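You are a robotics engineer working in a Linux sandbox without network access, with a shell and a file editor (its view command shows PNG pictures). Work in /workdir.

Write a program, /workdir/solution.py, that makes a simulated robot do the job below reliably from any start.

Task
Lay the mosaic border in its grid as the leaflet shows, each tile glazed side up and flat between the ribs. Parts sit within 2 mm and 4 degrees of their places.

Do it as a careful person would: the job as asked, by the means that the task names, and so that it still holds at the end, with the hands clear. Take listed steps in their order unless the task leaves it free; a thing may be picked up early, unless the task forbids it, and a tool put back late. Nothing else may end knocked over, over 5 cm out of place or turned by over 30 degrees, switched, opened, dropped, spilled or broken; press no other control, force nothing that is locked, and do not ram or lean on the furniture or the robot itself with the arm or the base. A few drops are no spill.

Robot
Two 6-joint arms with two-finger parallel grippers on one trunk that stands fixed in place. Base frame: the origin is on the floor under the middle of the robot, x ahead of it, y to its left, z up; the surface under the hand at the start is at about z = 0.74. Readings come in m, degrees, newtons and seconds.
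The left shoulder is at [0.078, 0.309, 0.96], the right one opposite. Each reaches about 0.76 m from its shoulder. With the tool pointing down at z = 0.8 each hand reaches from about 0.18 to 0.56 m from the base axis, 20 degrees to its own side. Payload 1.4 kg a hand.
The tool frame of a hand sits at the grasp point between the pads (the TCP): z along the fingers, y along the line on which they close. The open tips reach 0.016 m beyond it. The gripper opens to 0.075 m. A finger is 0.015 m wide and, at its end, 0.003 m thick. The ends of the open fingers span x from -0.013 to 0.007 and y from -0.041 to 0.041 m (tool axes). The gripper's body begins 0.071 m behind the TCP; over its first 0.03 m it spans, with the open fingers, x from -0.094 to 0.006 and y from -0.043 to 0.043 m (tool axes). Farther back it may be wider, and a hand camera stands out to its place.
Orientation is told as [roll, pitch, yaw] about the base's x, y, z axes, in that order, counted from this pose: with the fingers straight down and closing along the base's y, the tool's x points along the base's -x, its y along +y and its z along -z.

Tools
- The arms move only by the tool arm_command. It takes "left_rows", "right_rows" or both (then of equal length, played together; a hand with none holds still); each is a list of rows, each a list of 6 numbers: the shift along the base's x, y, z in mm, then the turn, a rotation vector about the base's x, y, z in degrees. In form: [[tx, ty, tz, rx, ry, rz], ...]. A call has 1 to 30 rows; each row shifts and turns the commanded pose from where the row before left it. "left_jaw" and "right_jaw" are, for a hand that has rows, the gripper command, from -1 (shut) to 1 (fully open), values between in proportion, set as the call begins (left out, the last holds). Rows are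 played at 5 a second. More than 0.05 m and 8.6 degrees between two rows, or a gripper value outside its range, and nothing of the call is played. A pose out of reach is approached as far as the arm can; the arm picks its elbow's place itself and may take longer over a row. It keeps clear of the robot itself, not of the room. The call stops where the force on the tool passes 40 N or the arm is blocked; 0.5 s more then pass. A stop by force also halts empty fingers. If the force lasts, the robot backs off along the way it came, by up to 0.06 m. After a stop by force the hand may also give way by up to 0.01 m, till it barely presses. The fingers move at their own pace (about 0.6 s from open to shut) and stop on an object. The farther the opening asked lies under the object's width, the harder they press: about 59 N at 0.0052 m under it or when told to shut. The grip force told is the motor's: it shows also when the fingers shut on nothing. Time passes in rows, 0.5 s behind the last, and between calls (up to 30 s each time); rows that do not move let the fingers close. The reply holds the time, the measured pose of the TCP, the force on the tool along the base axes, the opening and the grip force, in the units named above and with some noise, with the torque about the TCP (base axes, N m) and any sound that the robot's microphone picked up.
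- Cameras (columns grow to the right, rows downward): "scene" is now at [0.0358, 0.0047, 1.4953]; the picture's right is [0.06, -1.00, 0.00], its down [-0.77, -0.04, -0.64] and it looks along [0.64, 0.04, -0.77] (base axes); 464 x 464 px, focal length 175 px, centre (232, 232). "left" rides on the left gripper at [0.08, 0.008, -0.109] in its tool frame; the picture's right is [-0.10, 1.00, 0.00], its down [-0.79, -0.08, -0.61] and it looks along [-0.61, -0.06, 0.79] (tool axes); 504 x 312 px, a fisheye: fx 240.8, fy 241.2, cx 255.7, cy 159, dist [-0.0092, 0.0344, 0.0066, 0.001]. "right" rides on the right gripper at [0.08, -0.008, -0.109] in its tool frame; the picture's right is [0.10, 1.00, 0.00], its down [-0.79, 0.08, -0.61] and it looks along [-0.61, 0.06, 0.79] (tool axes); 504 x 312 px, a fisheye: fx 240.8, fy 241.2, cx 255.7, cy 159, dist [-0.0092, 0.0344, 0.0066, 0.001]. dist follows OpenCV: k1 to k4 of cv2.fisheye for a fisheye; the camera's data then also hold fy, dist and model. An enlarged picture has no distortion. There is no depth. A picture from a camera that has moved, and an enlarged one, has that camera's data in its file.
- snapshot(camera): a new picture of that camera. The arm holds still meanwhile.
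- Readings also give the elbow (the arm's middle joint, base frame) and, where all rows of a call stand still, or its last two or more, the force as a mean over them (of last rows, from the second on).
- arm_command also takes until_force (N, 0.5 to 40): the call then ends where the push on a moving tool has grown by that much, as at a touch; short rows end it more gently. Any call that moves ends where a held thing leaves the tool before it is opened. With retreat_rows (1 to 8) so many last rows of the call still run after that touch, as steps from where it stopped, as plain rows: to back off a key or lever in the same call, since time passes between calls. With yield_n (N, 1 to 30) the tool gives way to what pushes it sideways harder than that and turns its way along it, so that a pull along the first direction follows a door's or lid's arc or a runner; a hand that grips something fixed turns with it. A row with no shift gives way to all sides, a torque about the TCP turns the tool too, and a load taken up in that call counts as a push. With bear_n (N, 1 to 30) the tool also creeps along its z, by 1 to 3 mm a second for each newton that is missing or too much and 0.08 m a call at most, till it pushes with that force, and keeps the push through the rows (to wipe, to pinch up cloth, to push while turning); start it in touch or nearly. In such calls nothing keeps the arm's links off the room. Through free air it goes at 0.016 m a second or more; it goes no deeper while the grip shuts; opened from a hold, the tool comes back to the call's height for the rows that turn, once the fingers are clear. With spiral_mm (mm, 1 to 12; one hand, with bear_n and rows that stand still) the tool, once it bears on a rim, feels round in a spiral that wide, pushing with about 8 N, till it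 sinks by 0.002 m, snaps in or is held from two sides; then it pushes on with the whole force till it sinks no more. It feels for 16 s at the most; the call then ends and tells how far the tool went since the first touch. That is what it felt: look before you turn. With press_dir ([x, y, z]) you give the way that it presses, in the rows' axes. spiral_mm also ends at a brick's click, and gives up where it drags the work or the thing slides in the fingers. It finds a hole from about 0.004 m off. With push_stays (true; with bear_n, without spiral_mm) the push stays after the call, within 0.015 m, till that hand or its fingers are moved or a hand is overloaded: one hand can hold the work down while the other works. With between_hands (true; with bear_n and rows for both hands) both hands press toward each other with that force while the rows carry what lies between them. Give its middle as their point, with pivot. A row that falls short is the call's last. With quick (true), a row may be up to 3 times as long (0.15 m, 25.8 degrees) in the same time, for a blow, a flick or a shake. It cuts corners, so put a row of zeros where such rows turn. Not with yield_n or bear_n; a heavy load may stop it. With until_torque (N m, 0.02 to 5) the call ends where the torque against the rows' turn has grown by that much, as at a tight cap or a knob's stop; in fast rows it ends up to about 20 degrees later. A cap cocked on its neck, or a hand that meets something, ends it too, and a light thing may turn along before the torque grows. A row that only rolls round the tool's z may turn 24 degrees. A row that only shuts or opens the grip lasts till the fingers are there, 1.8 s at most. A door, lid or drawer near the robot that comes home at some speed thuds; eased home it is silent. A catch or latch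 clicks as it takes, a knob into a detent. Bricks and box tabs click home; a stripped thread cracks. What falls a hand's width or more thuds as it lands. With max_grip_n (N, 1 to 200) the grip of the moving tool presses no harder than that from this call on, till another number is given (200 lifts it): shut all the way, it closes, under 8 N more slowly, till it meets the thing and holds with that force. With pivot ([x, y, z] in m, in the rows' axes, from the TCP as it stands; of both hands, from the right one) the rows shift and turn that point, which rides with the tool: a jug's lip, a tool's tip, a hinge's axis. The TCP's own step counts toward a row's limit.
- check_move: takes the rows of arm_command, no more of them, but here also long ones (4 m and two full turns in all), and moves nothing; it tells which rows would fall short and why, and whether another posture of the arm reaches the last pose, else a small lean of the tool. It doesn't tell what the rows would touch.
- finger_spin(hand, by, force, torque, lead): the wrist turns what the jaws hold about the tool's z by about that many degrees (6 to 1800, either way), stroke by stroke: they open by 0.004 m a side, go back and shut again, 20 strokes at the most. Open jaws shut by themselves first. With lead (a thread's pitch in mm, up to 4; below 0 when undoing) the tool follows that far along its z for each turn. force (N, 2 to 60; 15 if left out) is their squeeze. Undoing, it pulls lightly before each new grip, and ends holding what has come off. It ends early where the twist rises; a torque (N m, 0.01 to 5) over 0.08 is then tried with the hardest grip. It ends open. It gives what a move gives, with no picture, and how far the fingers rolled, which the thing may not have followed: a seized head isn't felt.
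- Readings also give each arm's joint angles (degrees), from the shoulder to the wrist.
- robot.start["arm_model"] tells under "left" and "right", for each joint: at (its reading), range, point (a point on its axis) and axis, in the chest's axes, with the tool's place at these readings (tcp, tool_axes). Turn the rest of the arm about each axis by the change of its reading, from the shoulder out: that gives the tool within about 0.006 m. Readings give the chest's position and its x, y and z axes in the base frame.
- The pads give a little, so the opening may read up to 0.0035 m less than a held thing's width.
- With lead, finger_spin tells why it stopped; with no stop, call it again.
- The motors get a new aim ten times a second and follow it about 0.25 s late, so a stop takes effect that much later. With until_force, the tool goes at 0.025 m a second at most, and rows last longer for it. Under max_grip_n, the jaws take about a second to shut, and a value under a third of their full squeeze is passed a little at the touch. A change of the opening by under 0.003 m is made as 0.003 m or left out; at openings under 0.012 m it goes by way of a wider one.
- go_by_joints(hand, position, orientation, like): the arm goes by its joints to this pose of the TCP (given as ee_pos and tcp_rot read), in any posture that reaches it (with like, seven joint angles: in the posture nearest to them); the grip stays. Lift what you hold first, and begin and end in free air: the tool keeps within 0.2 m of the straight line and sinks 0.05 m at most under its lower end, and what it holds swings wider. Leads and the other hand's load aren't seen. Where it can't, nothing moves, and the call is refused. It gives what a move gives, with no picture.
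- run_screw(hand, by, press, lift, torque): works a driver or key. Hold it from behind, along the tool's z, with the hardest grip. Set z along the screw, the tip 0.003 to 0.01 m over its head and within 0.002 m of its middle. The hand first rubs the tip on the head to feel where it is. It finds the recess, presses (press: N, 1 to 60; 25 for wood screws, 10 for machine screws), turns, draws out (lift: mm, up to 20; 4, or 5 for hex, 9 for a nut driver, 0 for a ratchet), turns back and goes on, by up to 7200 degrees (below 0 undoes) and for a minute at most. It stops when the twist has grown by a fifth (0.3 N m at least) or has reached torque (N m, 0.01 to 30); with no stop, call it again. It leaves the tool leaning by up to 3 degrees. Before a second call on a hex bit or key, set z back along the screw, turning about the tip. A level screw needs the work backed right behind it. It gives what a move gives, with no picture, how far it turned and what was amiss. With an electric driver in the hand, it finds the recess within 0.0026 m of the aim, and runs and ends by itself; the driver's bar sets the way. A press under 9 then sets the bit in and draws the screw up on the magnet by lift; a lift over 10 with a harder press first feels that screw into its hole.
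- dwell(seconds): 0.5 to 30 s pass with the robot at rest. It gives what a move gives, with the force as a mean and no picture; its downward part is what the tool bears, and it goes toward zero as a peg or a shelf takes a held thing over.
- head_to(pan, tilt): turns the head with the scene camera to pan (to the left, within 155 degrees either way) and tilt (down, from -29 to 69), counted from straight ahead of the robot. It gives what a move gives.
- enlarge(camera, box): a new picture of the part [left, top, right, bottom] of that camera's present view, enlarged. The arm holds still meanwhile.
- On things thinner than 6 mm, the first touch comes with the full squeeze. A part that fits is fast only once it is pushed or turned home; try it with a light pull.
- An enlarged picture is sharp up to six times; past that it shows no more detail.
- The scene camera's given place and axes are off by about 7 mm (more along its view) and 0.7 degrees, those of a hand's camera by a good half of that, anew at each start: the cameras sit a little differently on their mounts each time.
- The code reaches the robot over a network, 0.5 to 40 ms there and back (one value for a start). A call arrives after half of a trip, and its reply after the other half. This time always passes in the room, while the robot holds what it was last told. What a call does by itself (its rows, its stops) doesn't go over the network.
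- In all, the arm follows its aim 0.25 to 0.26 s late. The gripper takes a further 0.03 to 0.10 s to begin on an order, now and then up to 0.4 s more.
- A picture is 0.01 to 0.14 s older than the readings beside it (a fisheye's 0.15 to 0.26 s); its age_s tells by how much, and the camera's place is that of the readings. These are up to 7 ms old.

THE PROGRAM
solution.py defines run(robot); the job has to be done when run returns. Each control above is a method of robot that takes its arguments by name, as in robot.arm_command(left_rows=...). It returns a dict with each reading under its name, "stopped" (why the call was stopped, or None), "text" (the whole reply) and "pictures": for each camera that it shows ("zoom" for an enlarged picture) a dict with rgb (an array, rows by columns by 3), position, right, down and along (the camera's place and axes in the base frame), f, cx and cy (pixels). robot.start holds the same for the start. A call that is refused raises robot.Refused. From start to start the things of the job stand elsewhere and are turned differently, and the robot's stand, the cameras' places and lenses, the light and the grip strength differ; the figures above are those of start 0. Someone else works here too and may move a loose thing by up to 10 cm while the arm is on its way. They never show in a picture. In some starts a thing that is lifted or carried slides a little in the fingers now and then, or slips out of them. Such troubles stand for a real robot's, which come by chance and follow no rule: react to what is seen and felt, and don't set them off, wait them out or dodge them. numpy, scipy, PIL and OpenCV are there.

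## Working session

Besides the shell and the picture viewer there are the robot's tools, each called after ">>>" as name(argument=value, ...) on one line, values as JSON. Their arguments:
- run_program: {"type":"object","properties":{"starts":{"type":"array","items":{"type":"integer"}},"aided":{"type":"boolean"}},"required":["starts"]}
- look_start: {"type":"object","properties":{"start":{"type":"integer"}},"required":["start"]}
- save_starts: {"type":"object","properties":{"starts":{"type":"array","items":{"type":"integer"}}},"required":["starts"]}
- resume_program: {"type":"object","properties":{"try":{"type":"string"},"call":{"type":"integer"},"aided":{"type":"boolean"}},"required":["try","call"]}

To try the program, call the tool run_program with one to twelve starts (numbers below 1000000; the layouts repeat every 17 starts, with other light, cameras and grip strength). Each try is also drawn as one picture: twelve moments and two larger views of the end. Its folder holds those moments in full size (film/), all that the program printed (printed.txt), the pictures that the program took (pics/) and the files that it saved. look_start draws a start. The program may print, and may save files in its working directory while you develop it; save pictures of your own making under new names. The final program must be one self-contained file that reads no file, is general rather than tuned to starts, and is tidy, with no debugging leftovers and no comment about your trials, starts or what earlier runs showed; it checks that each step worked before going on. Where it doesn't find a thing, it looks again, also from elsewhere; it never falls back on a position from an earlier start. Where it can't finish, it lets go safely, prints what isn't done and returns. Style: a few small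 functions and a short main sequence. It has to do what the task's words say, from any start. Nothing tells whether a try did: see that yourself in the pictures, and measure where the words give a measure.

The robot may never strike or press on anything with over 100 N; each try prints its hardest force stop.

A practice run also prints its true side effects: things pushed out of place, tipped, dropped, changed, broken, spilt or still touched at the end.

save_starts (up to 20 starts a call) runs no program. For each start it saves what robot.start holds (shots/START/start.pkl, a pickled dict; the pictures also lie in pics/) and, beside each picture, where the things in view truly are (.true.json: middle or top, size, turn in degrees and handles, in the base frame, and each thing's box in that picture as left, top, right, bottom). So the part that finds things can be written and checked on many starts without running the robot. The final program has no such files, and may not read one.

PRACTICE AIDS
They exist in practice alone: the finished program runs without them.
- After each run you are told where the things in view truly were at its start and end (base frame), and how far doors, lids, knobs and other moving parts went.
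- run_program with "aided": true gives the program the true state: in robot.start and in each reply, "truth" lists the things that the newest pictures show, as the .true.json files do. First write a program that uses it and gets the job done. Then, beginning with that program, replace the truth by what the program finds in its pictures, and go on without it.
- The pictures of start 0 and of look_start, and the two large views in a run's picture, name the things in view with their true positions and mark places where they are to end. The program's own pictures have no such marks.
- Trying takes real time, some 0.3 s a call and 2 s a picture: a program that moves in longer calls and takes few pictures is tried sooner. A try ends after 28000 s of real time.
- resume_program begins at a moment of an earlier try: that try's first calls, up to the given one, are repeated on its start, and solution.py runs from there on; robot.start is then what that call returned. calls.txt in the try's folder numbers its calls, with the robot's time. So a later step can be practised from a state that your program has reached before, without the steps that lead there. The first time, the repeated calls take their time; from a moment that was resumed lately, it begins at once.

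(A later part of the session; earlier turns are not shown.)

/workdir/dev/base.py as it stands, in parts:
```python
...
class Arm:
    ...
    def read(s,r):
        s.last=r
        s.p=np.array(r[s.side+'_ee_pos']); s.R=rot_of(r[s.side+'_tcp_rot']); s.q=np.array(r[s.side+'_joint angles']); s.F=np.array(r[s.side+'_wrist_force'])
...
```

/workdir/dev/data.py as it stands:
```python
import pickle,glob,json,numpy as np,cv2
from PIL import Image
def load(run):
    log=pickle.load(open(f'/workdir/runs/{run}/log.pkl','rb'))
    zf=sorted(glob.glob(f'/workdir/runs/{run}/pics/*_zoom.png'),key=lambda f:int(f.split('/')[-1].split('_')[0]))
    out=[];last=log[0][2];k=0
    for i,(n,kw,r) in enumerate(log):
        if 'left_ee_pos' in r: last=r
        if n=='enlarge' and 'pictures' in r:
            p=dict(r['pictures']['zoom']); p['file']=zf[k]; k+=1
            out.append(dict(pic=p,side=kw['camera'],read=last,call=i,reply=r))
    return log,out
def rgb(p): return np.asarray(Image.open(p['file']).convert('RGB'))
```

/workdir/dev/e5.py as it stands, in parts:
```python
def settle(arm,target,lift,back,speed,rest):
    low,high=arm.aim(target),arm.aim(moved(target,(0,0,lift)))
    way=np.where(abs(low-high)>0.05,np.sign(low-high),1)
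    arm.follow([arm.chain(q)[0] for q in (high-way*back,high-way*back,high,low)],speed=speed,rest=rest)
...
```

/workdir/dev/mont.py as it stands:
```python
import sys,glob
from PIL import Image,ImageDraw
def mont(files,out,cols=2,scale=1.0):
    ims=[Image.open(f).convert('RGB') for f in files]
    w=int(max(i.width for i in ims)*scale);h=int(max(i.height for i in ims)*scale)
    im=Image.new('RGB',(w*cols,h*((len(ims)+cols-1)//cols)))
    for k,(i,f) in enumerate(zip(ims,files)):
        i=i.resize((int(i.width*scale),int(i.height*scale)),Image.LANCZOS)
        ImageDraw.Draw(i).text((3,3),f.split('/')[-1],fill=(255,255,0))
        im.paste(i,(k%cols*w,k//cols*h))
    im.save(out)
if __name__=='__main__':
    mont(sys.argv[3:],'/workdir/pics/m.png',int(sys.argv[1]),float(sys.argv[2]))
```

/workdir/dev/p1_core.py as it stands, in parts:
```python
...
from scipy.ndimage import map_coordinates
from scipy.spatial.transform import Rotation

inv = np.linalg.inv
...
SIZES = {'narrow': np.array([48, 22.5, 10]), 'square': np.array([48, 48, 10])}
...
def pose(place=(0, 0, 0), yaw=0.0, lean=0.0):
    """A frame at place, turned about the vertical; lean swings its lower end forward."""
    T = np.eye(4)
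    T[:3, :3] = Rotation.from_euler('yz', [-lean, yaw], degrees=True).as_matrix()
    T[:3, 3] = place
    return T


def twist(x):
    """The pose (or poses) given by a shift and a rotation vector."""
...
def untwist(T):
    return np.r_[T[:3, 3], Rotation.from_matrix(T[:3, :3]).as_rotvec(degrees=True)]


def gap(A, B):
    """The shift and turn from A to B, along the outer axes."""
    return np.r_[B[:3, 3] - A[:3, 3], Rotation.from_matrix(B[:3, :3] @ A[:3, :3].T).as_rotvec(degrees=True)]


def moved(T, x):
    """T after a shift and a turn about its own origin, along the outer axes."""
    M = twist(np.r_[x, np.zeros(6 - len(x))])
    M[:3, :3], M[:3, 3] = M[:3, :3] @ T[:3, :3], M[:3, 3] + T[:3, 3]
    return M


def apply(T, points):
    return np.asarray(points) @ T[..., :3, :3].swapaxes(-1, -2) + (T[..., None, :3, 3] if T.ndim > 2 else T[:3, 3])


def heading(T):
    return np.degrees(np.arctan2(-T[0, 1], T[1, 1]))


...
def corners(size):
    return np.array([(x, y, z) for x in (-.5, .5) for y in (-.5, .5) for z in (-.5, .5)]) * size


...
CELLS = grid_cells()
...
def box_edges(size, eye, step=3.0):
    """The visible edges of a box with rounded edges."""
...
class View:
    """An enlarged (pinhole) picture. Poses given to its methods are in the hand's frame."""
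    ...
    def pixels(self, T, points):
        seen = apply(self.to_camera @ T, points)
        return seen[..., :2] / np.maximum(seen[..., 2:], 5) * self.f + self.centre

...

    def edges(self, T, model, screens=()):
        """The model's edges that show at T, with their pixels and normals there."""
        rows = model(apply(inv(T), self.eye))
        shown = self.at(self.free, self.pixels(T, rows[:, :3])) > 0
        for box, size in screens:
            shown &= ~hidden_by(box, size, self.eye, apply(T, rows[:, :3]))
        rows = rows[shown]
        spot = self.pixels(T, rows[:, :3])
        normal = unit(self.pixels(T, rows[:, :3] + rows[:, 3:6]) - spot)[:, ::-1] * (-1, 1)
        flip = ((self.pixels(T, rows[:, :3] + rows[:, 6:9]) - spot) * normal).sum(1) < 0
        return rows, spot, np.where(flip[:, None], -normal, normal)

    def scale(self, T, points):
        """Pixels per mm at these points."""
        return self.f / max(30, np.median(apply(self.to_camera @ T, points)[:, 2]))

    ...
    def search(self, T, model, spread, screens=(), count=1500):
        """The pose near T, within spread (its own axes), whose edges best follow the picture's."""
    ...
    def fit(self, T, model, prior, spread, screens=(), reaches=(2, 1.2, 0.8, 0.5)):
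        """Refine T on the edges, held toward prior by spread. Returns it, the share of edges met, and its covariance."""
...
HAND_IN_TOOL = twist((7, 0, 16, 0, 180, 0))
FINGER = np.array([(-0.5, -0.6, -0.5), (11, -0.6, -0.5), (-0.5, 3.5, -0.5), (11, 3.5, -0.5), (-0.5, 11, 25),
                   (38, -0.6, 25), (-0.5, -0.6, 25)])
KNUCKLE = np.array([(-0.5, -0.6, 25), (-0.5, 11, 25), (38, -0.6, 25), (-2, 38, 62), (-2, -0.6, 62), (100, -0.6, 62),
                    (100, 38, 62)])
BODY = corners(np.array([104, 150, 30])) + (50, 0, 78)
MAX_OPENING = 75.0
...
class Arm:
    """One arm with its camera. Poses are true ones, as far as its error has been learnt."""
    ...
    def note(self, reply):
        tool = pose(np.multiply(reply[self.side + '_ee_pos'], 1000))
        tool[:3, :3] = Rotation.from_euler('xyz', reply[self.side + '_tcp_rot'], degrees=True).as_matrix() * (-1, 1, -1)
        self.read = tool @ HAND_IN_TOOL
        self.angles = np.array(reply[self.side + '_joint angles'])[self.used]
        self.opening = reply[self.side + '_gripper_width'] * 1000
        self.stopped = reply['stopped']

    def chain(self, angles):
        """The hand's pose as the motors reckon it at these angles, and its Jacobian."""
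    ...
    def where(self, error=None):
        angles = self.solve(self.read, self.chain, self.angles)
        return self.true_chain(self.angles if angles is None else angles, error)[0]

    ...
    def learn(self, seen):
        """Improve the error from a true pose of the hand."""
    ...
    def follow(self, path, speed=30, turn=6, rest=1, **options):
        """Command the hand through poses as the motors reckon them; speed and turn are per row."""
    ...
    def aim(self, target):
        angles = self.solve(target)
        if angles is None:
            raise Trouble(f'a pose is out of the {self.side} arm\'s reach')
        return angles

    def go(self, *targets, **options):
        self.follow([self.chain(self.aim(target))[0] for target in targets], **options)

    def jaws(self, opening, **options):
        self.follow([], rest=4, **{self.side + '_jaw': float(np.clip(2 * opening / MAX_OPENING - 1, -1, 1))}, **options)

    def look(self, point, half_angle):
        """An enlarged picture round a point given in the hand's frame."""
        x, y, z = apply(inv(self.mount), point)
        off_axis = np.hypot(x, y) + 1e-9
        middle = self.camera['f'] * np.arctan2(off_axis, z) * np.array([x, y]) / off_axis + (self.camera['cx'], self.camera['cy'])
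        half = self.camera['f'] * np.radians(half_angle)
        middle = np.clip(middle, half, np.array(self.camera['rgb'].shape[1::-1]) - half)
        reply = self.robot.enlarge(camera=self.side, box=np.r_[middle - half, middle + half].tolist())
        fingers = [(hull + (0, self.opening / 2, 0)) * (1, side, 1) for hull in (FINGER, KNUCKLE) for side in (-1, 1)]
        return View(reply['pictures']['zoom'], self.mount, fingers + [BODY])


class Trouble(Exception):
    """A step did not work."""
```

View /workdir/pics/m.png

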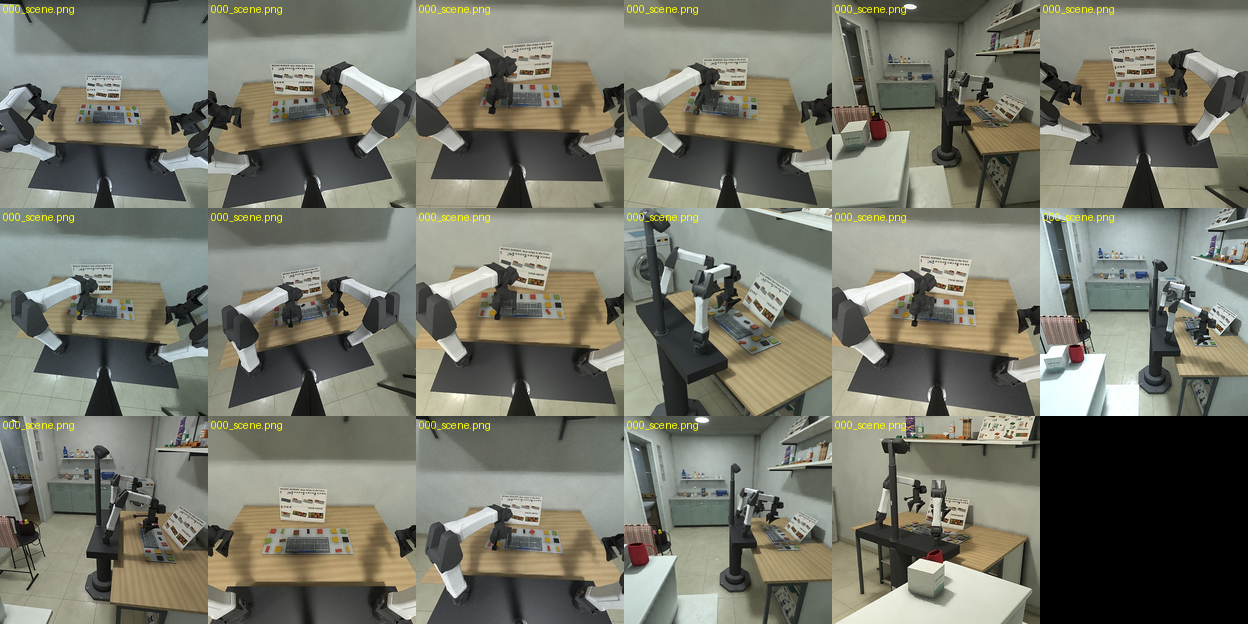

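```bash
cd /workdir && cat > dev/h.py <<'EOF'
import sys,pickle,numpy as np,cv2,json
sys.path.insert(0,'/workdir/dev')
import data
exec(open('/workdir/dev/p1_core.py').read())
np.set_printoptions(precision=2,suppress=True,linewidth=200)
class Fake:
    def __init__(s,log):
        s.start=dict(log[0][2]); s.start['pictures']={c:dict(p,rgb=np.zeros((312,504,3))) for c,p in s.start['pictures'].items()}
def arms_of(log):
    r=Fake(log); return {s:Arm(r,s) for s in('left','right')}
def view_of(arm,z):
    arm.note(z['read']); p=dict(z['pic'],rgb=data.rgb(z['pic']))
    fingers = [(hull + (0, arm.opening / 2, 0)) * (1, side, 1) for hull in (FINGER, KNUCKLE) for side in (-1, 1)]
    return View(p,arm.mount,fingers+[BODY])
def tile(ims,cols,name='/workdir/pics/m.png',scale=1):
    ims=[cv2.resize(np.asarray(i,np.uint8),None,fx=scale,fy=scale,interpolation=cv2.INTER_AREA) for i in ims]
    while len(ims)%cols: ims.append(ims[0]*0)
    cv2.imwrite(name,np.vstack([np.hstack(ims[i:i+cols]) for i in range(0,len(ims),cols)])[...,::-1])
EOF
cat > dev/t8.py <<'EOF'
from h import *
log,zs=data.load('009_start0');A=arms_of(log);ims=[]
for z in zs[:5]+zs[5:6]:
    v=view_of(A[z['side']],z);im=np.clip(255*(v.rgb/255)**0.6,0,255).astype(np.uint8)
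    c,_=cv2.findContours(v.free,cv2.RETR_LIST,cv2.CHAIN_APPROX_NONE);cv2.drawContours(im,c,-1,(255,0,255),1);ims.append(im)
tile(ims,3)
EOF
cd dev && python3 t8.py
```

```text
(no output)
```

View /workdir/pics/m.png

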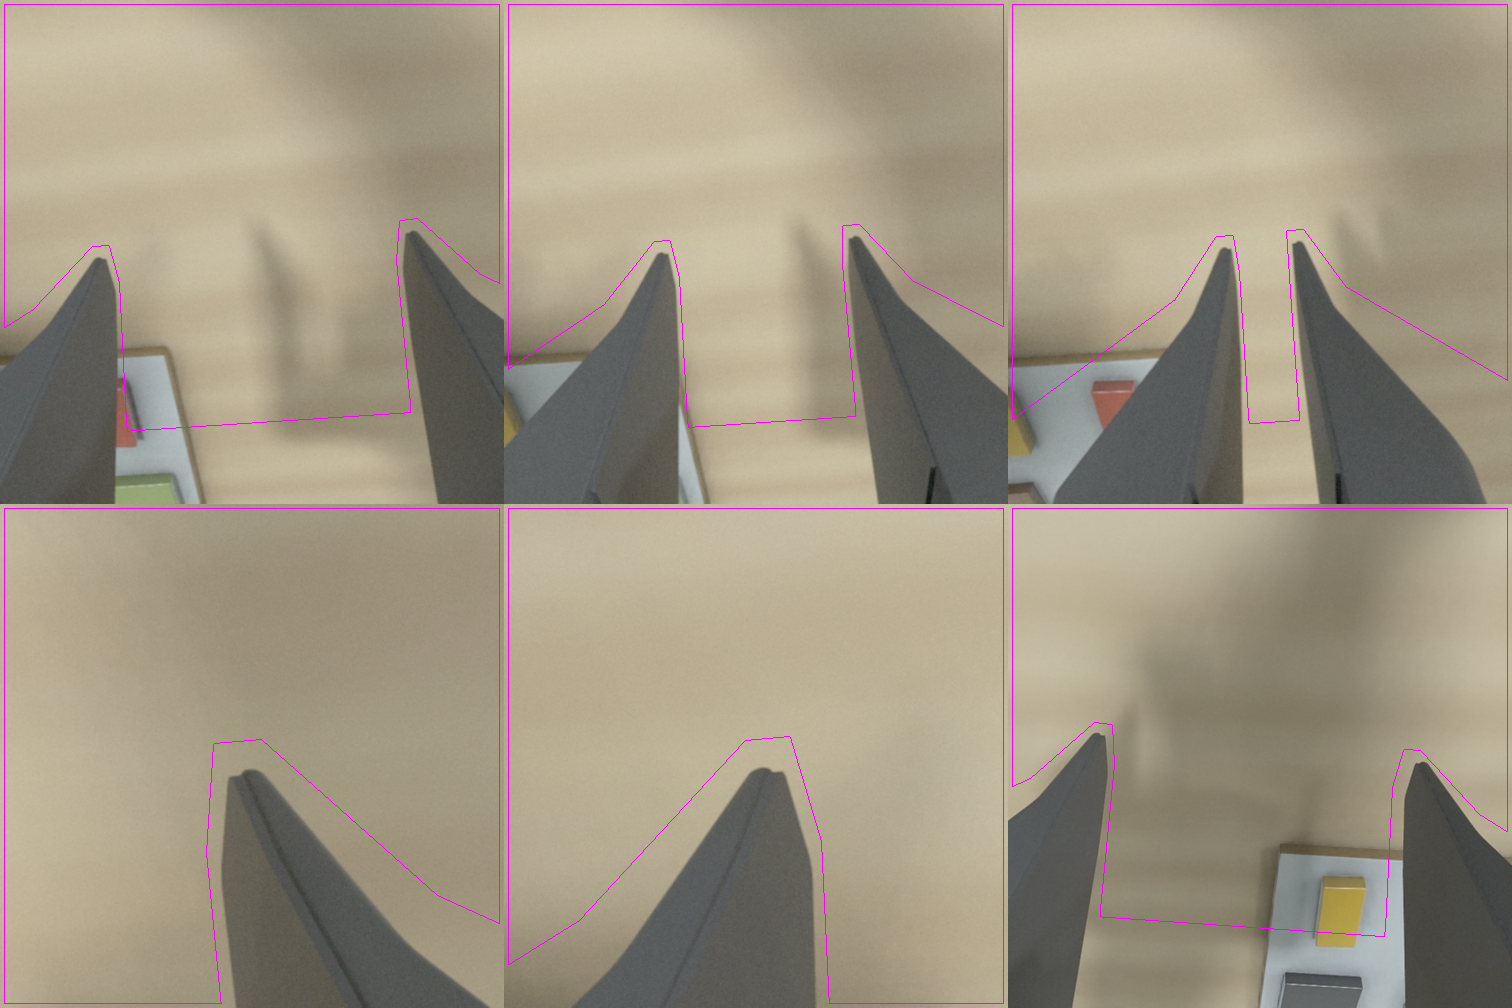

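```bash
cd /workdir/dev && cat > t9.py <<'EOF'
from h import *
from scipy.optimize import least_squares
def tip(v,guess):
    s=v.scale(np.eye(4),guess[None]);u0,v0=v.pixels(np.eye(4),guess).round().astype(int);r=int(7*s)
    u0-=r;v0=v0-int(1.5*r)
    g=cv2.GaussianBlur(v.rgb[v0:v0+3*r+r//2,u0:u0+2*r].sum(2),(0,0),1)
    g=cv2.resize(g,None,fx=4,fy=4,interpolation=cv2.INTER_CUBIC)
    dark=g<(np.percentile(g,3)+np.median(g[:r*2]))/2
    ys,xs=np.nonzero(dark);cap=ys<ys.min()+4*s*1.0
    return np.array([xs[cap].mean(),ys[cap].mean()])/4-0.375+(u0,v0)
for run in('009_start0','009_start6'):
  log,zs=data.load(run);A=arms_of(log)
  for k,side in enumerate(A):
    obs=[]
    for z in zs[5*k:5*k+3]:
        v=view_of(A[side],z);w=A[side].opening
        for s in(-1,1): obs.append((v,s,w,tip(v,np.array([0,s*(w/2+1.5),0]))))
    def res(p,obs=obs): return np.concatenate([v.pixels(twist(np.r_[p[:3],0,0,0]) if len(p)<5 else twist(np.r_[p[:3],p[4],0,p[5]]),np.array([0,s*(w/2+p[3]),0]))-t for v,s,w,t in obs]+([p[4:]*.3] if len(p)>4 else []))
    r=least_squares(res,np.zeros(6));print(run,side,r.x,r.fun,A[side].mount[:3,3])
EOF
python3 t9.py
```

```text
009_start0 left [ 1.39  0.35  2.77  1.65 -0.2  -0.14] [ 0.   -0.02  0.03 -0.06  0.02  0.03 -0.05  0.04 -0.03 -0.07  0.02  0.07 -0.06 -0.04] [-73.76   7.58 125.6 ]
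009_start0 right [ 5.18  0.8  -5.11  3.58 17.88  8.93] [-6.35  5.04 -0.27  1.86  9.48 -3.07 -1.4   0.19 -3.11 -3.11  1.63 -0.89  5.36  2.68] [-73.07  -6.97 125.14]
009_start6 left [ 0.1  -4.48  5.53  1.63  0.4   0.24] [-0.09  0.06 -0.02  0.13  0.17  0.02  0.04 -0.06 -0.07 -0.02 -0.02 -0.13  0.12  0.07] [-72.78   7.94 125.55]
009_start6 right [ 0.94  1.61 -4.25  1.54 -0.11 -0.13] [ 0.01  0.21 -0.01  0.12 -0.02 -0.13  0.02  0.04  0.01 -0.1  -0.01 -0.14 -0.03 -0.04] [-73.67  -8.43 125.13]
```

```bash
cd /workdir && python3 dev/mont.py 4 0.6 $(ls runs/009_start0/pics/*_zoom.png | sed -n '6,8p') $(ls runs/009_start6/pics/*_zoom.png | sed -n '1,2p;6,8p')
```

```text
(no output)
```

View /workdir/pics/m.png

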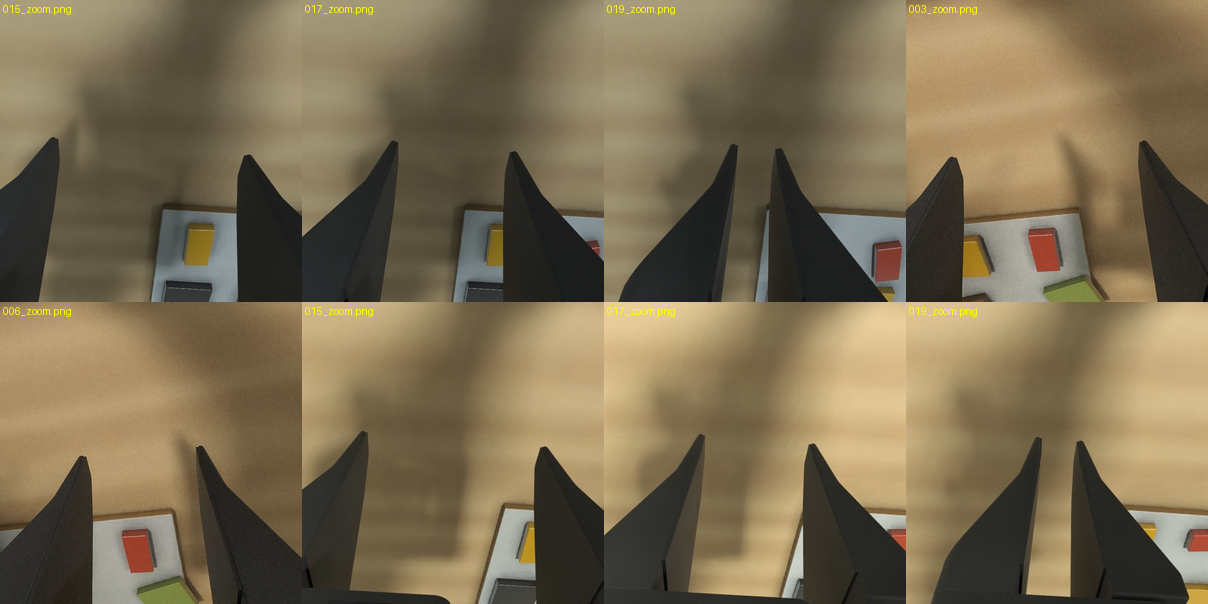

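```bash
cd /workdir/dev && cat > t10.py <<'EOF'
from h import *
for run in('008_start0','008_start6'):
  log,zs=data.load(run);A=arms_of(log)
  for side in A:
    a=A[side];a.note(log[0][2]);C=a.read@inv(HAND_IN_TOOL);out=[]
    for n,kw,r in log[1:]:
        if n=='arm_command' and side+'_rows' in kw:
            for row in kw[side+'_rows']: C=moved(C,row)
            a.note(r);out.append(gap(C,a.read@inv(HAND_IN_TOOL)))
    print(run,side);print(np.array(out)[::2].T.round(1))
print([t for t in log[0][2]['truth']][:3])
EOF
python3 t10.py; sed -n 10,22p ../runs/008_start0/calls.txt | cut -c1-400
```

```text
008_start0 left
[[ 0.2 -1.1 -0.6 -0.6 -1.  -0.2 -0.5 -0.5 -0.8 -0.4 -0.2 -1.1 -0.6  0.2  0.2  0.3  0.5]
 [-2.1 -0.8 -0.7 -0.2 -1.   0.   0.8  1.2  3.   1.7  1.2  2.4  1.6  3.8  2.5  4.5  3.7]
 [ 0.2 -1.5  1.8  1.1  1.3  1.6  0.9  0.9 -0.1  0.6  0.4  0.5  0.5  0.  -0.8 -0.4 -2.8]
 [-0.3 -0.  -0.5 -0.4 -0.5 -0.1 -0.3 -0.3 -0.5 -0.7 -0.5 -0.4 -0.7 -0.4 -0.6 -0.2 -0.3]
 [-0.1  0.5  0.1  0.1  0.2 -0.2  0.   0.4 -0.1  0.3  0.1 -0.   0.1  0.2  0.2 -0.  -0.2]
 [-0.4 -0.3 -0.5 -0.3 -0.4 -0.3 -0.3 -0.4 -0.5 -0.3 -0.3 -0.2 -0.3 -0.1 -0.2 -0.1  0.4]]
008_start0 right
[[-0.1  1.1  2.1 -0.5 -0.1 -0.1  1.3  0.8  1.1  1.5]
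 [-1.2 -0.2 -1.6 -0.6  0.4  0.5 -0.3 -0.2 -0.9 -0.7]
 [-0.3  1.4 -0.1  0.8  0.9  0.6  0.5  0.2  1.5  0.7]
 [-0.1 -0.2 -0.2  0.   0.1  0.2  0.3  0.1  0.4  0.3]
 [-0.  -0.1 -0.3 -0.  -0.   0.  -0.1 -0.   0.1  0. ]
 [ 0.1 -0.6 -0.5  0.   0.3  0.1  0.2  0.1  0.1  0.2]]
008_start6 left
[[-0.7 -2.3 -1.1 -0.3  0.2 -1.4 -1.3 -2.1 -1.9 -1.8 -1.5 -1.  -1.1 -1.1  0.1 -1.1 -0.6]
 [-0.3 -0.9 -0.2 -0.4 -0.5  0.1 -0.2  0.5  0.1 -0.6  1.4  0.8 -0.1  0.6  0.6  2.4  3.3]
 [ 1.3  2.1  1.4  1.5  2.3  2.1  2.7  1.9  1.8  2.1  0.3  1.1  1.6  2.2  1.6  1.9  0.5]
 [-0.3 -0.2 -0.1  0.  -0.1 -0.2 -0.2 -0.  -0.1 -0.3 -0.2 -0.1 -0.4 -0.1 -0.4 -0.2 -0.2]
 [-0.1  0.2 -0.1 -0.1  0.  -0.1 -0.2 -0.   0.1 -0.1 -0.1  0.3 -0.1  0.3  0.2 -0.   0. ]
 [-0.2 -0.4 -0.2 -0.2 -0.2 -0.1 -0.2 -0.1 -0.4 -0.4 -0.3 -0.4 -0.3 -0.3 -0.5 -0.2  0.2]]
008_start6 right
[[-1.7 -1.6  1.2  0.1 -0.8 -0.9 -1.1 -1.9 -2.4 -2.3]
 [ 0.6 -1.6 -0.2 -0.   0.2 -1.3 -1.2 -0.5 -0.  -1.9]
 [ 0.   2.8  2.6  2.6  2.4  2.1  2.1  2.6  0.7  1.4]
 [ 0.2 -0.  -0.   0.2  0.1  0.2  0.1  0.1  0.1  0.3]
 [ 0.5  0.1 -0.6  0.1  0.4  0.1  0.2  0.3  0.1  0.1]
 [ 0.2 -0.2 -0.3  0.3  0.4  0.3 -0.1  0.1  0.   0.3]]
[{'name': 'mosaic grid', 'centre': [0.46, 0.03, 0.756], 'size': [0.332, 0.13, 0.015], 'yaw': -90.0, 'tilt': 0, 'foot_top_z': [0.749, 0.763]}, {'name': 'square mosaic tile', 'centre': [0.505, -0.192, 0.754], 'size': [0.048, 0.048, 0.01], 'yaw': -89.0, 'tilt': 0, 'foot_top_z': [0.749, 0.759]}, {'name': 'narrow mosaic tile', 'centre': [0.421, 0.334, 0.754], 'size': [0.022, 0.048, 0.01], 'yaw': -92.0, 'tilt': 0, 'foot_top_z': [0.749, 0.759]}]
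10 15.8 s arm_command
11 15.9 s enlarge
12 18.7 s arm_command
13 18.7 s enlarge
14 21.5 s arm_command
15 21.5 s enlarge
16 24.3 s arm_command
17 24.3 s enlarge
18 27.1 s arm_command
19 27.2 s enlarge
20 30.0 s arm_command
21 30.0 s enlarge
22 32.8 s arm_command
```

```bash
cd /workdir/dev && python3 - <<'EOF'
s=open('p1_core.py').read()
s=s.replace('''    def edges(self, T, model, screens=()):
        """The model's edges that show''','''    def fingertip(self, guess):
        """The pixel of a fingertip near guess: the middle of the topmost sharp outline there."""
        scale, (u, v) = self.scale(np.eye(4), [guess]), self.pixels(np.eye(4), guess)
        red = np.log(cv2.GaussianBlur(self.rgb[..., 0], (0, 0), 1.5) + 10)
        rows, columns = np.indices(red.shape)
        sharpness = np.hypot(*np.gradient(red)) * (abs(columns - u) < 11 * scale) * (abs(rows - v) < 14 * scale)
        sharp = sharpness > 0.45 * np.percentile(sharpness[sharpness > 0], 99)
        weight = sharpness * sharp * np.clip(rows[sharp].min() + 1.2 * scale - rows, 0, 1)
        return np.array([np.average(columns, weights=weight), np.average(rows, weights=weight)])

    def edges(self, T, model, screens=()):
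        """The model's edges that show''')
s=s.replace('''BODY = corners(np.array([104, 150, 30])) + (50, 0, 78)''','''BODY = corners(np.array([104, 150, 30])) + (50, 0, 96)
TIP_MARK = np.array([0.0, 1.6, 0.0])''')
s=s.replace('''    def look(self, point, half_angle):''','''    def settle(self, target, lift=10):
        """Come down on a pose with every joint running the same way as each time before."""
        low, high = self.aim(target), self.aim(moved(target, (0, 0, lift)))
        back = high - 0.8 * np.where(abs(low - high) > 0.05, np.sign(low - high), 1)
        self.follow([self.chain(angles)[0] for angles in (back, back, high, low)], speed=6, rest=2)

    def find_fingers(self):
        """Correct the camera's seat from the fingertips, seen at two openings. Tells whether they agreed."""
        sightings = []
        for opening in (30, 70):
            self.jaws(opening)
            view = self.look((0, 0, 0), 22)
            marks = (TIP_MARK + (0, self.opening / 2, 0)) * [(1, 1, 1), (1, -1, 1)]
            sightings.append((view, marks, np.array([view.fingertip(mark) for mark in marks])))

        def miss(x):
            return np.r_[np.ravel([view.pixels(twist(x), marks) - seen for view, marks, seen in sightings]), x[3:] / 2]

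        best = least_squares(miss, np.zeros(6))
        print(self.side, best.x, abs(best.fun).max())
        if abs(best.fun).max() < 1.2:
            self.mount = inv(twist(best.x)) @ self.mount
        return abs(best.fun).max() < 1.2

    def look(self, point, half_angle):''')
s=s.replace('from scipy.spatial','from scipy.optimize import least_squares\nfrom scipy.spatial')
open('p1_core.py','w').write(s)
EOF
cat > t9.py <<'EOF'
from h import *
for run in('009_start0','009_start6'):
  log,zs=data.load(run);A=arms_of(log)
  for k,side in enumerate(A):
    obs=[]
    for z in zs[5*k:5*k+3]:
        v=view_of(A[side],z);w=A[side].opening
        for s in(-1,1): obs.append((v,s,w,v.fingertip(np.array([0,s*(w/2+1.5),0]))))
    def res(p,obs=obs): return np.concatenate([v.pixels(twist(np.r_[p[:3],p[4],0,p[5]]),np.array([0,s*(w/2+p[3]),0]))-t for v,s,w,t in obs]+([p[4:]*.3] if len(p)>4 else []))
    r=least_squares(res,np.zeros(6));print(run,side,r.x,r.fun)
EOF
python3 t9.py
```

```text
009_start0 left [ 1.18  0.38  2.48  1.66 -0.43 -0.15] [ 0.03  0.1   0.08  0.03 -0.01  0.01 -0.09  0.22 -0.02 -0.06  0.01 -0.3  -0.13 -0.05]
009_start0 right [-1.76  0.48  6.72  1.6  -0.08 -0.34] [-0.01  0.12  0.02  0.08  0.02 -0.02 -0.02 -0.12 -0.   -0.23 -0.01  0.17 -0.02 -0.1 ]
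009_start6 left [-0.18 -4.43  5.45  1.63 -0.13 -0.01] [ 0.04  0.09  0.04  0.06 -0.06  0.04 -0.06  0.17  0.03 -0.06  0.02 -0.3  -0.04 -0.  ]
009_start6 right [ 0.72  1.6  -4.4   1.59 -0.38 -0.26] [ 0.02 -0.09  0.02 -0.1   0.05 -0.    0.05  0.01 -0.07  0.1  -0.07  0.08 -0.11 -0.08]
```

```bash
cd /workdir/dev && python3 - <<'EOF'
s=open('p1_core.py').read()
s=s.replace("for angles in (back, back, high, low)], speed=6, rest=2)","for angles in (high, back, back, high, low)], speed=6, rest=2)")
s=s.replace('''    def find_fingers(self):''','''    def steer(self, target, measure, tolerance, hover):
        """Bring the hand to the pose that measure() gives in the hand's frame; it is expected near target."""
        landings = 0
        for _ in range(12):
            self.settle(moved(target, (0, 0, hover)))
            here = self.where()
            miss = gap(here, here @ measure()) + (0, 0, hover, 0, 0, 0)
            print('   steer', hover, miss)
            if not hover and (abs(miss) < np.multiply(tolerance, 0.85 + 0.15 * landings)).all():
                return
            landings += not hover
            target = moved(target, miss * (0.6 if landings > 1 else 1))
            hover *= abs(miss).max() > 5
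        raise Trouble(f'the {self.side} hand did not come to rest where it should')

    def find_fingers(self):''')
open('p1_core.py','w').write(s)
EOF
cat > e7.py <<'EOF'
class Tile:
    def __init__(s,shape,T): s.shape,s.size,s.pose,s.laid=shape,SIZES[shape],T,False
    def edges(s,eye): return box_edges(s.size,eye)
def grip_pose(lean,depth=4.5): return pose((-(5-0.11*lean),0,5-depth),0,lean)
def truth_of(reply): return reply.get('truth',[])
def run(robot):
    np.set_printoptions(precision=2,suppress=True,linewidth=200)
    tr=robot.start['truth']
    g=[t for t in tr if 'grid' in t['name']][0]
    G=pose((g['centre'][0]*1000+3.4,g['centre'][1]*1000,759),g['yaw']+90)
    tiles=[Tile(t['name'].split()[0],pose(np.multiply(t['centre'],1000),t['yaw']+90)) for t in tr if 'tile' in t['name']]
    arms=[Arm(robot,s) for s in('left','right')]
    def screens(H,but=None): return [(inv(H)@t.pose,t.size) for t in tiles if t is not but and np.linalg.norm(t.pose[:3,3]-H[:3,3])<250]
    def see(a,spread,v=None,extra=(),search=True,but=None):
        H=a.where();T=inv(H)@G
        v=v or a.look(apply(T,apply(inv(G),H[:3,3])*[0,.6,0]) if H[2,3]>850 else (-10,0,0),27)
        sc=screens(H,but)+list(extra)
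        T1=v.search(T,grid_edges,spread,sc) if search else T
        T2,share,cov=v.fit(T1,grid_edges,T,spread,sc)
        return G@inv(T2),share
    a=arms[0];arms[1].go(pose((260,-430,950)))
    a.go(pose((240,380,850)),rest=2);a.find_fingers();a.jaws(75)
    for p,yaw,lean,sp in(((400,100,960),0,12,14),((440,130,870),-20,10,5),((440,20,830),10,30,4),((470,120,810),0,15,3)):
        a.go(pose((p[0],G[1,3]+a.sign*p[1],p[2]),yaw*a.sign,lean),rest=2)
        H,share=see(a,[sp,sp,sp/2,sp/5,sp/5,sp/5]);print(a.side,gap(a.where(),H),share);a.learn(H)
    a.jaws(48)
    for lean in(5,25):
        T=G@pose((-30,102,8),0,lean);a.go(moved(T,(0,0,20)));a.settle(T)
        H,share=see(a,[2,2,2,.4,.4,.4]);print('above',untwist(inv(G)@H),share)
        for k in range(4):
            a.go(moved(T,(0,0,-7-3*k)),speed=2,rest=3)
            H,share=see(a,[2,2,2,.4,.4,.4]);print('touch',-7-3*k+8,untwist(inv(G)@H),untwist(inv(G)@a.where())[2],share,robot.log[-2][2]['left_wrist_force'])
        a.go(moved(T,(0,0,30)))
    def near(x,y): return min(tiles,key=lambda t:np.hypot(t.pose[0,3]-x,t.pose[1,3]-G[1,3]-y))
    for (x,y),cell,lean in(((421,222),0,10),((421,304),1,10),((505,304),2,15),((505,222),3,20),((589,304),4,22)):
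        t=near(x,y);shape,C=CELLS[cell]
        ks=[k for k in range(4) if abs(heading(t.pose@pose(yaw=90*k)))<50];t.pose=t.pose@pose(yaw=90*ks[0])
        grip=grip_pose(lean);target=t.pose@grip
        a.go(moved(a.where(),(0,0,800-a.where()[2,3])),moved(target,(0,0,40)));a.jaws(t.size[1]+16)
        st={}
        def measure():
            H=a.where();T=inv(H)@t.pose;v=a.look(T[:3,3],22);sp=[3,3,2,.5,.5,3];sc=screens(H,t)
            T2,share,cov=v.fit(v.search(T,t.edges,sp,sc),t.edges,T,sp,sc)
            print('  tile',untwist(inv(T)@T2),round(share,2),np.sqrt(np.diag(cov)))
            st['held']=T2;t.pose=H@T2
            return T2@grip
        a.steer(target,measure,(2,2.5,.8,1,1.5,1.5),20)
        a.jaws(0);print('width',a.opening)
        a.go(moved(a.where(),(0,0,35)))
        def held():
            v=a.look(st['held'][:3,3]+(-8,0,0),27);T=st['held'];sp=[2,2,2,2,2,2]
            T2,share,cov=v.fit(v.search(T,t.edges,sp),t.edges,T,sp)
            st['held']=T2;print('  held',untwist(inv(grip)@inv(T2))[:],round(share,2),np.sqrt(np.diag(cov)))
            return v
        held()
        goal=G@C@pose((0,0,5.6))
        def measure():
            v=held()
            H,share=see(a,[2,2,2,.4,.4,.4],v,[(st['held'],t.size)],but=t);print('  grid',gap(a.where(),H),round(share,2))
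            return inv(H)@goal@inv(st['held'])
        target=goal@inv(st['held'])
        a.go(moved(target,(0,0,25)))
        a.steer(target,measure,(.6,.6,.8,1,1,.6),12)
        a.jaws(t.size[1]+4)
        a.go(moved(a.where(),(0,0,25)),speed=8,rest=2)
        t.pose=G@C
        H=a.where();T=inv(H)@t.pose;v=a.look(T[:3,3],27)
        H,share=see(a,[2,2,2,.4,.4,.4],v);T=inv(H)@t.pose;sp=[2,2,2,3,3,2];sc=screens(H,t)
        T2,share2,cov=v.fit(v.search(T,t.edges,sp,sc),t.edges,T,sp,sc)
        print('LAID',untwist(inv(T)@T2),share,share2)
EOF
cat > logger.py <<'EOF'
import pickle as _pk
class Logged:
    def __init__(s,robot):
        s._r=robot; s.start=robot.start; s.Refused=robot.Refused; s.log=[('start',{},s._strip(robot.start))]
    def _strip(s,r):
        o={k:v for k,v in r.items() if k!='pictures'}
        o['pictures']={c:{k:v for k,v in p.items() if k!='rgb'} for c,p in r.get('pictures',{}).items()}
        return o
    def __getattr__(s,n):
        f=getattr(s._r,n)
        def g(**k):
            try: r=f(**k)
            except s.Refused as e:
                s.log.append((n,k,{'refused':str(e)})); raise
            s.log.append((n,k,s._strip(r))); return r
        return g
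    def save(s): _pk.dump(s.log,open('log.pkl','wb'));_pk.dump(_fits,open('fits.pkl','wb'))
_run=run;_fits=[];_fit=View.fit;_L=[]
def _logged_fit(self,T,model,prior,spread,screens=(),**k):
    r=_fit(self,T,model,prior,spread,screens,**k)
    rows,spot,normal=self.edges(r[0],model,screens)
    _fits.append(dict(call=len(_L[0].log)-1,T=r[0],start=T,prior=prior,spread=spread,screens=list(screens),share=r[1],spot=spot.astype(np.float32),name=model.__name__,size=getattr(getattr(model,'__self__',None),'size',None),to_camera=self.to_camera))
    return r
View.fit=_logged_fit
def run(robot):
    L=Logged(robot);_L.append(L)
    try: _run(L)
    finally: L.save()
EOF
cd .. && cat dev/p1_core.py dev/e7.py dev/logger.py > solution.py
```

```text
(no output)
```

>>> run_program(starts=[0], aided=true)

```text
start 0: the program ran to its end; ended at 248 s after 173 calls; force stops 0; side effects: none; picture: runs/010_start0/film.png
truly, at the start (base frame, m): mosaic grid middle [0.46, -0.02, 0.756], turned -90.0 degrees; square mosaic tile middle [0.505, -0.242, 0.754], turned -89.0 degrees; narrow mosaic tile middle [0.421, 0.284, 0.754], turned -92.0 degrees; square mosaic tile middle [0.598, -0.317, 0.754], turned -50.0 degrees; narrow mosaic tile middle [0.505, 0.202, 0.754], turned -86.0 degrees; square mosaic tile middle [0.587, -0.12, 0.754], turned -87.0 degrees; narrow mosaic tile middle [0.421, -0.324, 0.754], turned -87.0 degrees; square mosaic tile middle [0.505, -0.324, 0.754], turned -91.0 degrees; narrow mosaic tile middle [0.589, 0.202, 0.754], turned -90.0 degrees; square mosaic tile middle [0.505, 0.284, 0.754], turned -89.0 degrees; square mosaic tile middle [0.569, 0.089, 0.754], turned 17.0 degrees; narrow mosaic tile middle [0.437, -0.24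, 0.754], turned -75.0 degrees; square mosaic tile middle [0.421, 0.202, 0.754], turned -92.0 degrees; narrow mosaic tile middle [0.587, -0.02, 0.754], turned -87.0 degrees; square mosaic tile middle [0.589, 0.284, 0.754], turned -93.0 degrees; square mosaic tile middle [0.589, -0.242, 0.754], turned -89.0 degrees
truly, at the end (base frame, m): mosaic grid middle [0.46, -0.019, 0.756], turned -90.0 degrees; square mosaic tile middle [0.505, -0.242, 0.754], turned -89.0 degrees; narrow mosaic tile middle [0.488, 0.071, 0.764], turned -90.0 degrees; square mosaic tile middle [0.598, -0.317, 0.754], turned -50.0 degrees; narrow mosaic tile middle [0.489, -0.006, 0.764], turned -90.0 degrees; square mosaic tile middle [0.587, -0.12, 0.754], turned -87.0 degrees; narrow mosaic tile middle [0.421, -0.324, 0.754], turned -87.0 degrees; square mosaic tile middle [0.505, -0.324, 0.754], turned -91.0 degrees; narrow mosaic tile middle [0.589, 0.202, 0.754], turned -90.0 degrees; square mosaic tile middle [0.494, 0.033, 0.766], turned -89.0 degrees; square mosaic tile middle [0.569, 0.089, 0.754], turned 17.0 degrees; narrow mosaic tile middle [0.437, -0.24, 0.754], turned -75.0 degrees; square mosaic tile middle [0.488, 0.109, 0.764], turned -90.0 degrees; narrow mosaic tile middle [0.587, -0.02, 0.754], turned -87.0 degrees; square mosaic tile middle [0.487, -0.045, 0.766], turned -90.0 degrees; square mosaic tile middle [0.589, -0.242, 0.754], turned -89.0 degrees
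] 0.71 [0.49 0.09 0.52 0.45 0.34 0.29]
   steer 20 [ 1.53  0.84 -7.48  0.43  0.58  0.52]
  tile [ 0.32 -0.45 -0.2   0.09 -0.15 -0.24] 0.87 [0.4  0.07 0.4  0.44 0.3  0.22]
   steer 20 [ 0.55  0.62 -0.73 -0.19 -0.29 -0.3 ]
  tile [-0.53 -0.25  1.41 -0.06 -0.16 -0.53] 0.56 [0.42 0.08 0.36 0.45 0.32 0.22]
   steer 0 [-0.85 -0.66  2.25 -0.05 -0.43 -0.66]
  tile [-0.32  0.36  0.01 -0.03 -0.13  0.05] 0.56 [0.45 0.08 0.4  0.45 0.33 0.23]
   steer 0 [-0.59 -0.44 -0.59 -0.08 -0.17 -0.01]
width 21.2
  held [ 0.28  0.22  0.6  -0.36 -0.71 -0.67] 0.8 [0.69 0.2  0.56 0.99 0.48 0.53]
  held [ 0.72 -0.26 -0.13  0.39 -0.52 -0.87] 0.48 [0.89 0.21 0.67 1.31 0.55 0.57]
  grid [ 0.5   0.96 -0.42  0.14  0.33  0.1 ] 0.78
   steer 12 [-0.97 -0.15 -2.04  0.64 -0.23  0.27]
  held [ 2.42 -0.25 -1.13 -0.25  1.14 -0.52] 0.64 [0.91 0.23 0.81 1.11 0.69 0.58]
  grid [ 0.2   1.   -0.36  0.15  0.34 -0.02] 0.79
   steer 0 [ 2.1  -0.19 -0.45 -0.54  1.95  0.23]
  held [ 1.75 -0.2  -0.77 -0.41  0.4  -0.35] 0.64 [0.7  0.19 0.57 1.06 0.45 0.54]
  grid [ 0.49  1.12 -0.42  0.08  0.36 -0.03] 0.8
   steer 0 [-0.69 -0.45  0.62 -0.53 -1.01  0.09]
  held [ 1.53 -0.16 -0.38 -0.45  0.36 -0.34] 0.78 [0.71 0.2  0.61 0.99 0.5  0.53]
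  grid [ 0.54  0.98 -0.29  0.11  0.24  0.05] 0.81
   steer 0 [-1.77  0.99 -1.24 -0.03 -0.53 -0.1 ]
  held [ 1.59 -0.16 -0.5  -0.63  0.33 -0.38] 0.73 [0.72 0.2  0.62 1.01 0.52 0.53]
  grid [0.86 1.03 0.31 0.04 0.21 0.02] 0.82
   steer 0 [-0.28 -0.2  -0.1  -0.2  -0.24  0.01]
LAID [-0.46  0.26  1.86 -0.32  4.94 -0.51] 0.8317241379310345 0.6751824817518247
  tile [ 1.37 -0.23 -3.52  0.15  0.42 -0.68] 0.54 [0.29 0.09 0.3  0.37 0.3  0.3 ]
   steer 20 [ 0.06  1.6  -5.7   0.31  0.59 -0.31]
  tile [ 0.19 -0.07 -0.19 -0.02  0.24  0.07] 0.59 [0.28 0.08 0.27 0.35 0.27 0.25]
   steer 20 [-0.25  0.15 -0.58  0.06  0.04 -0.11]
  tile [-0.31 -0.36  0.5  -0.21  0.61 -0.48] 0.48 [0.29 0.07 0.21 0.35 0.26 0.25]
   steer 0 [-0.82 -0.38  0.47 -0.16  1.08 -0.43]
width 46.800000000000004
  held [-0.29  0.26  0.5  -0.11 -0.86  0.2 ] 0.66 [0.65 0.13 0.48 0.48 0.4  0.46]
  held [ 0.47  0.27  0.24 -1.33  1.07 -0.1 ] 0.75 [0.37 0.12 0.31 0.46 0.31 0.38]
  grid [ 0.66  0.95 -0.81  0.26  0.25  0.03] 0.74
   steer 12 [-1.27 -0.22 -1.5  -1.02  1.32 -0.6 ]
  held [ 0.79  0.04 -0.1  -1.04  0.55 -0.2 ] 0.73 [0.4  0.14 0.32 0.52 0.3  0.44]
  grid [ 0.59  1.29 -0.98  0.23  0.33  0.03] 0.79
   steer 0 [ 0.44 -0.06  0.06  0.14 -0.5   0.34]
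LAID [-1.42 -0.33  2.42 -0.49  7.28 -0.2 ] 0.650348984029299 0.6020942408376962
```

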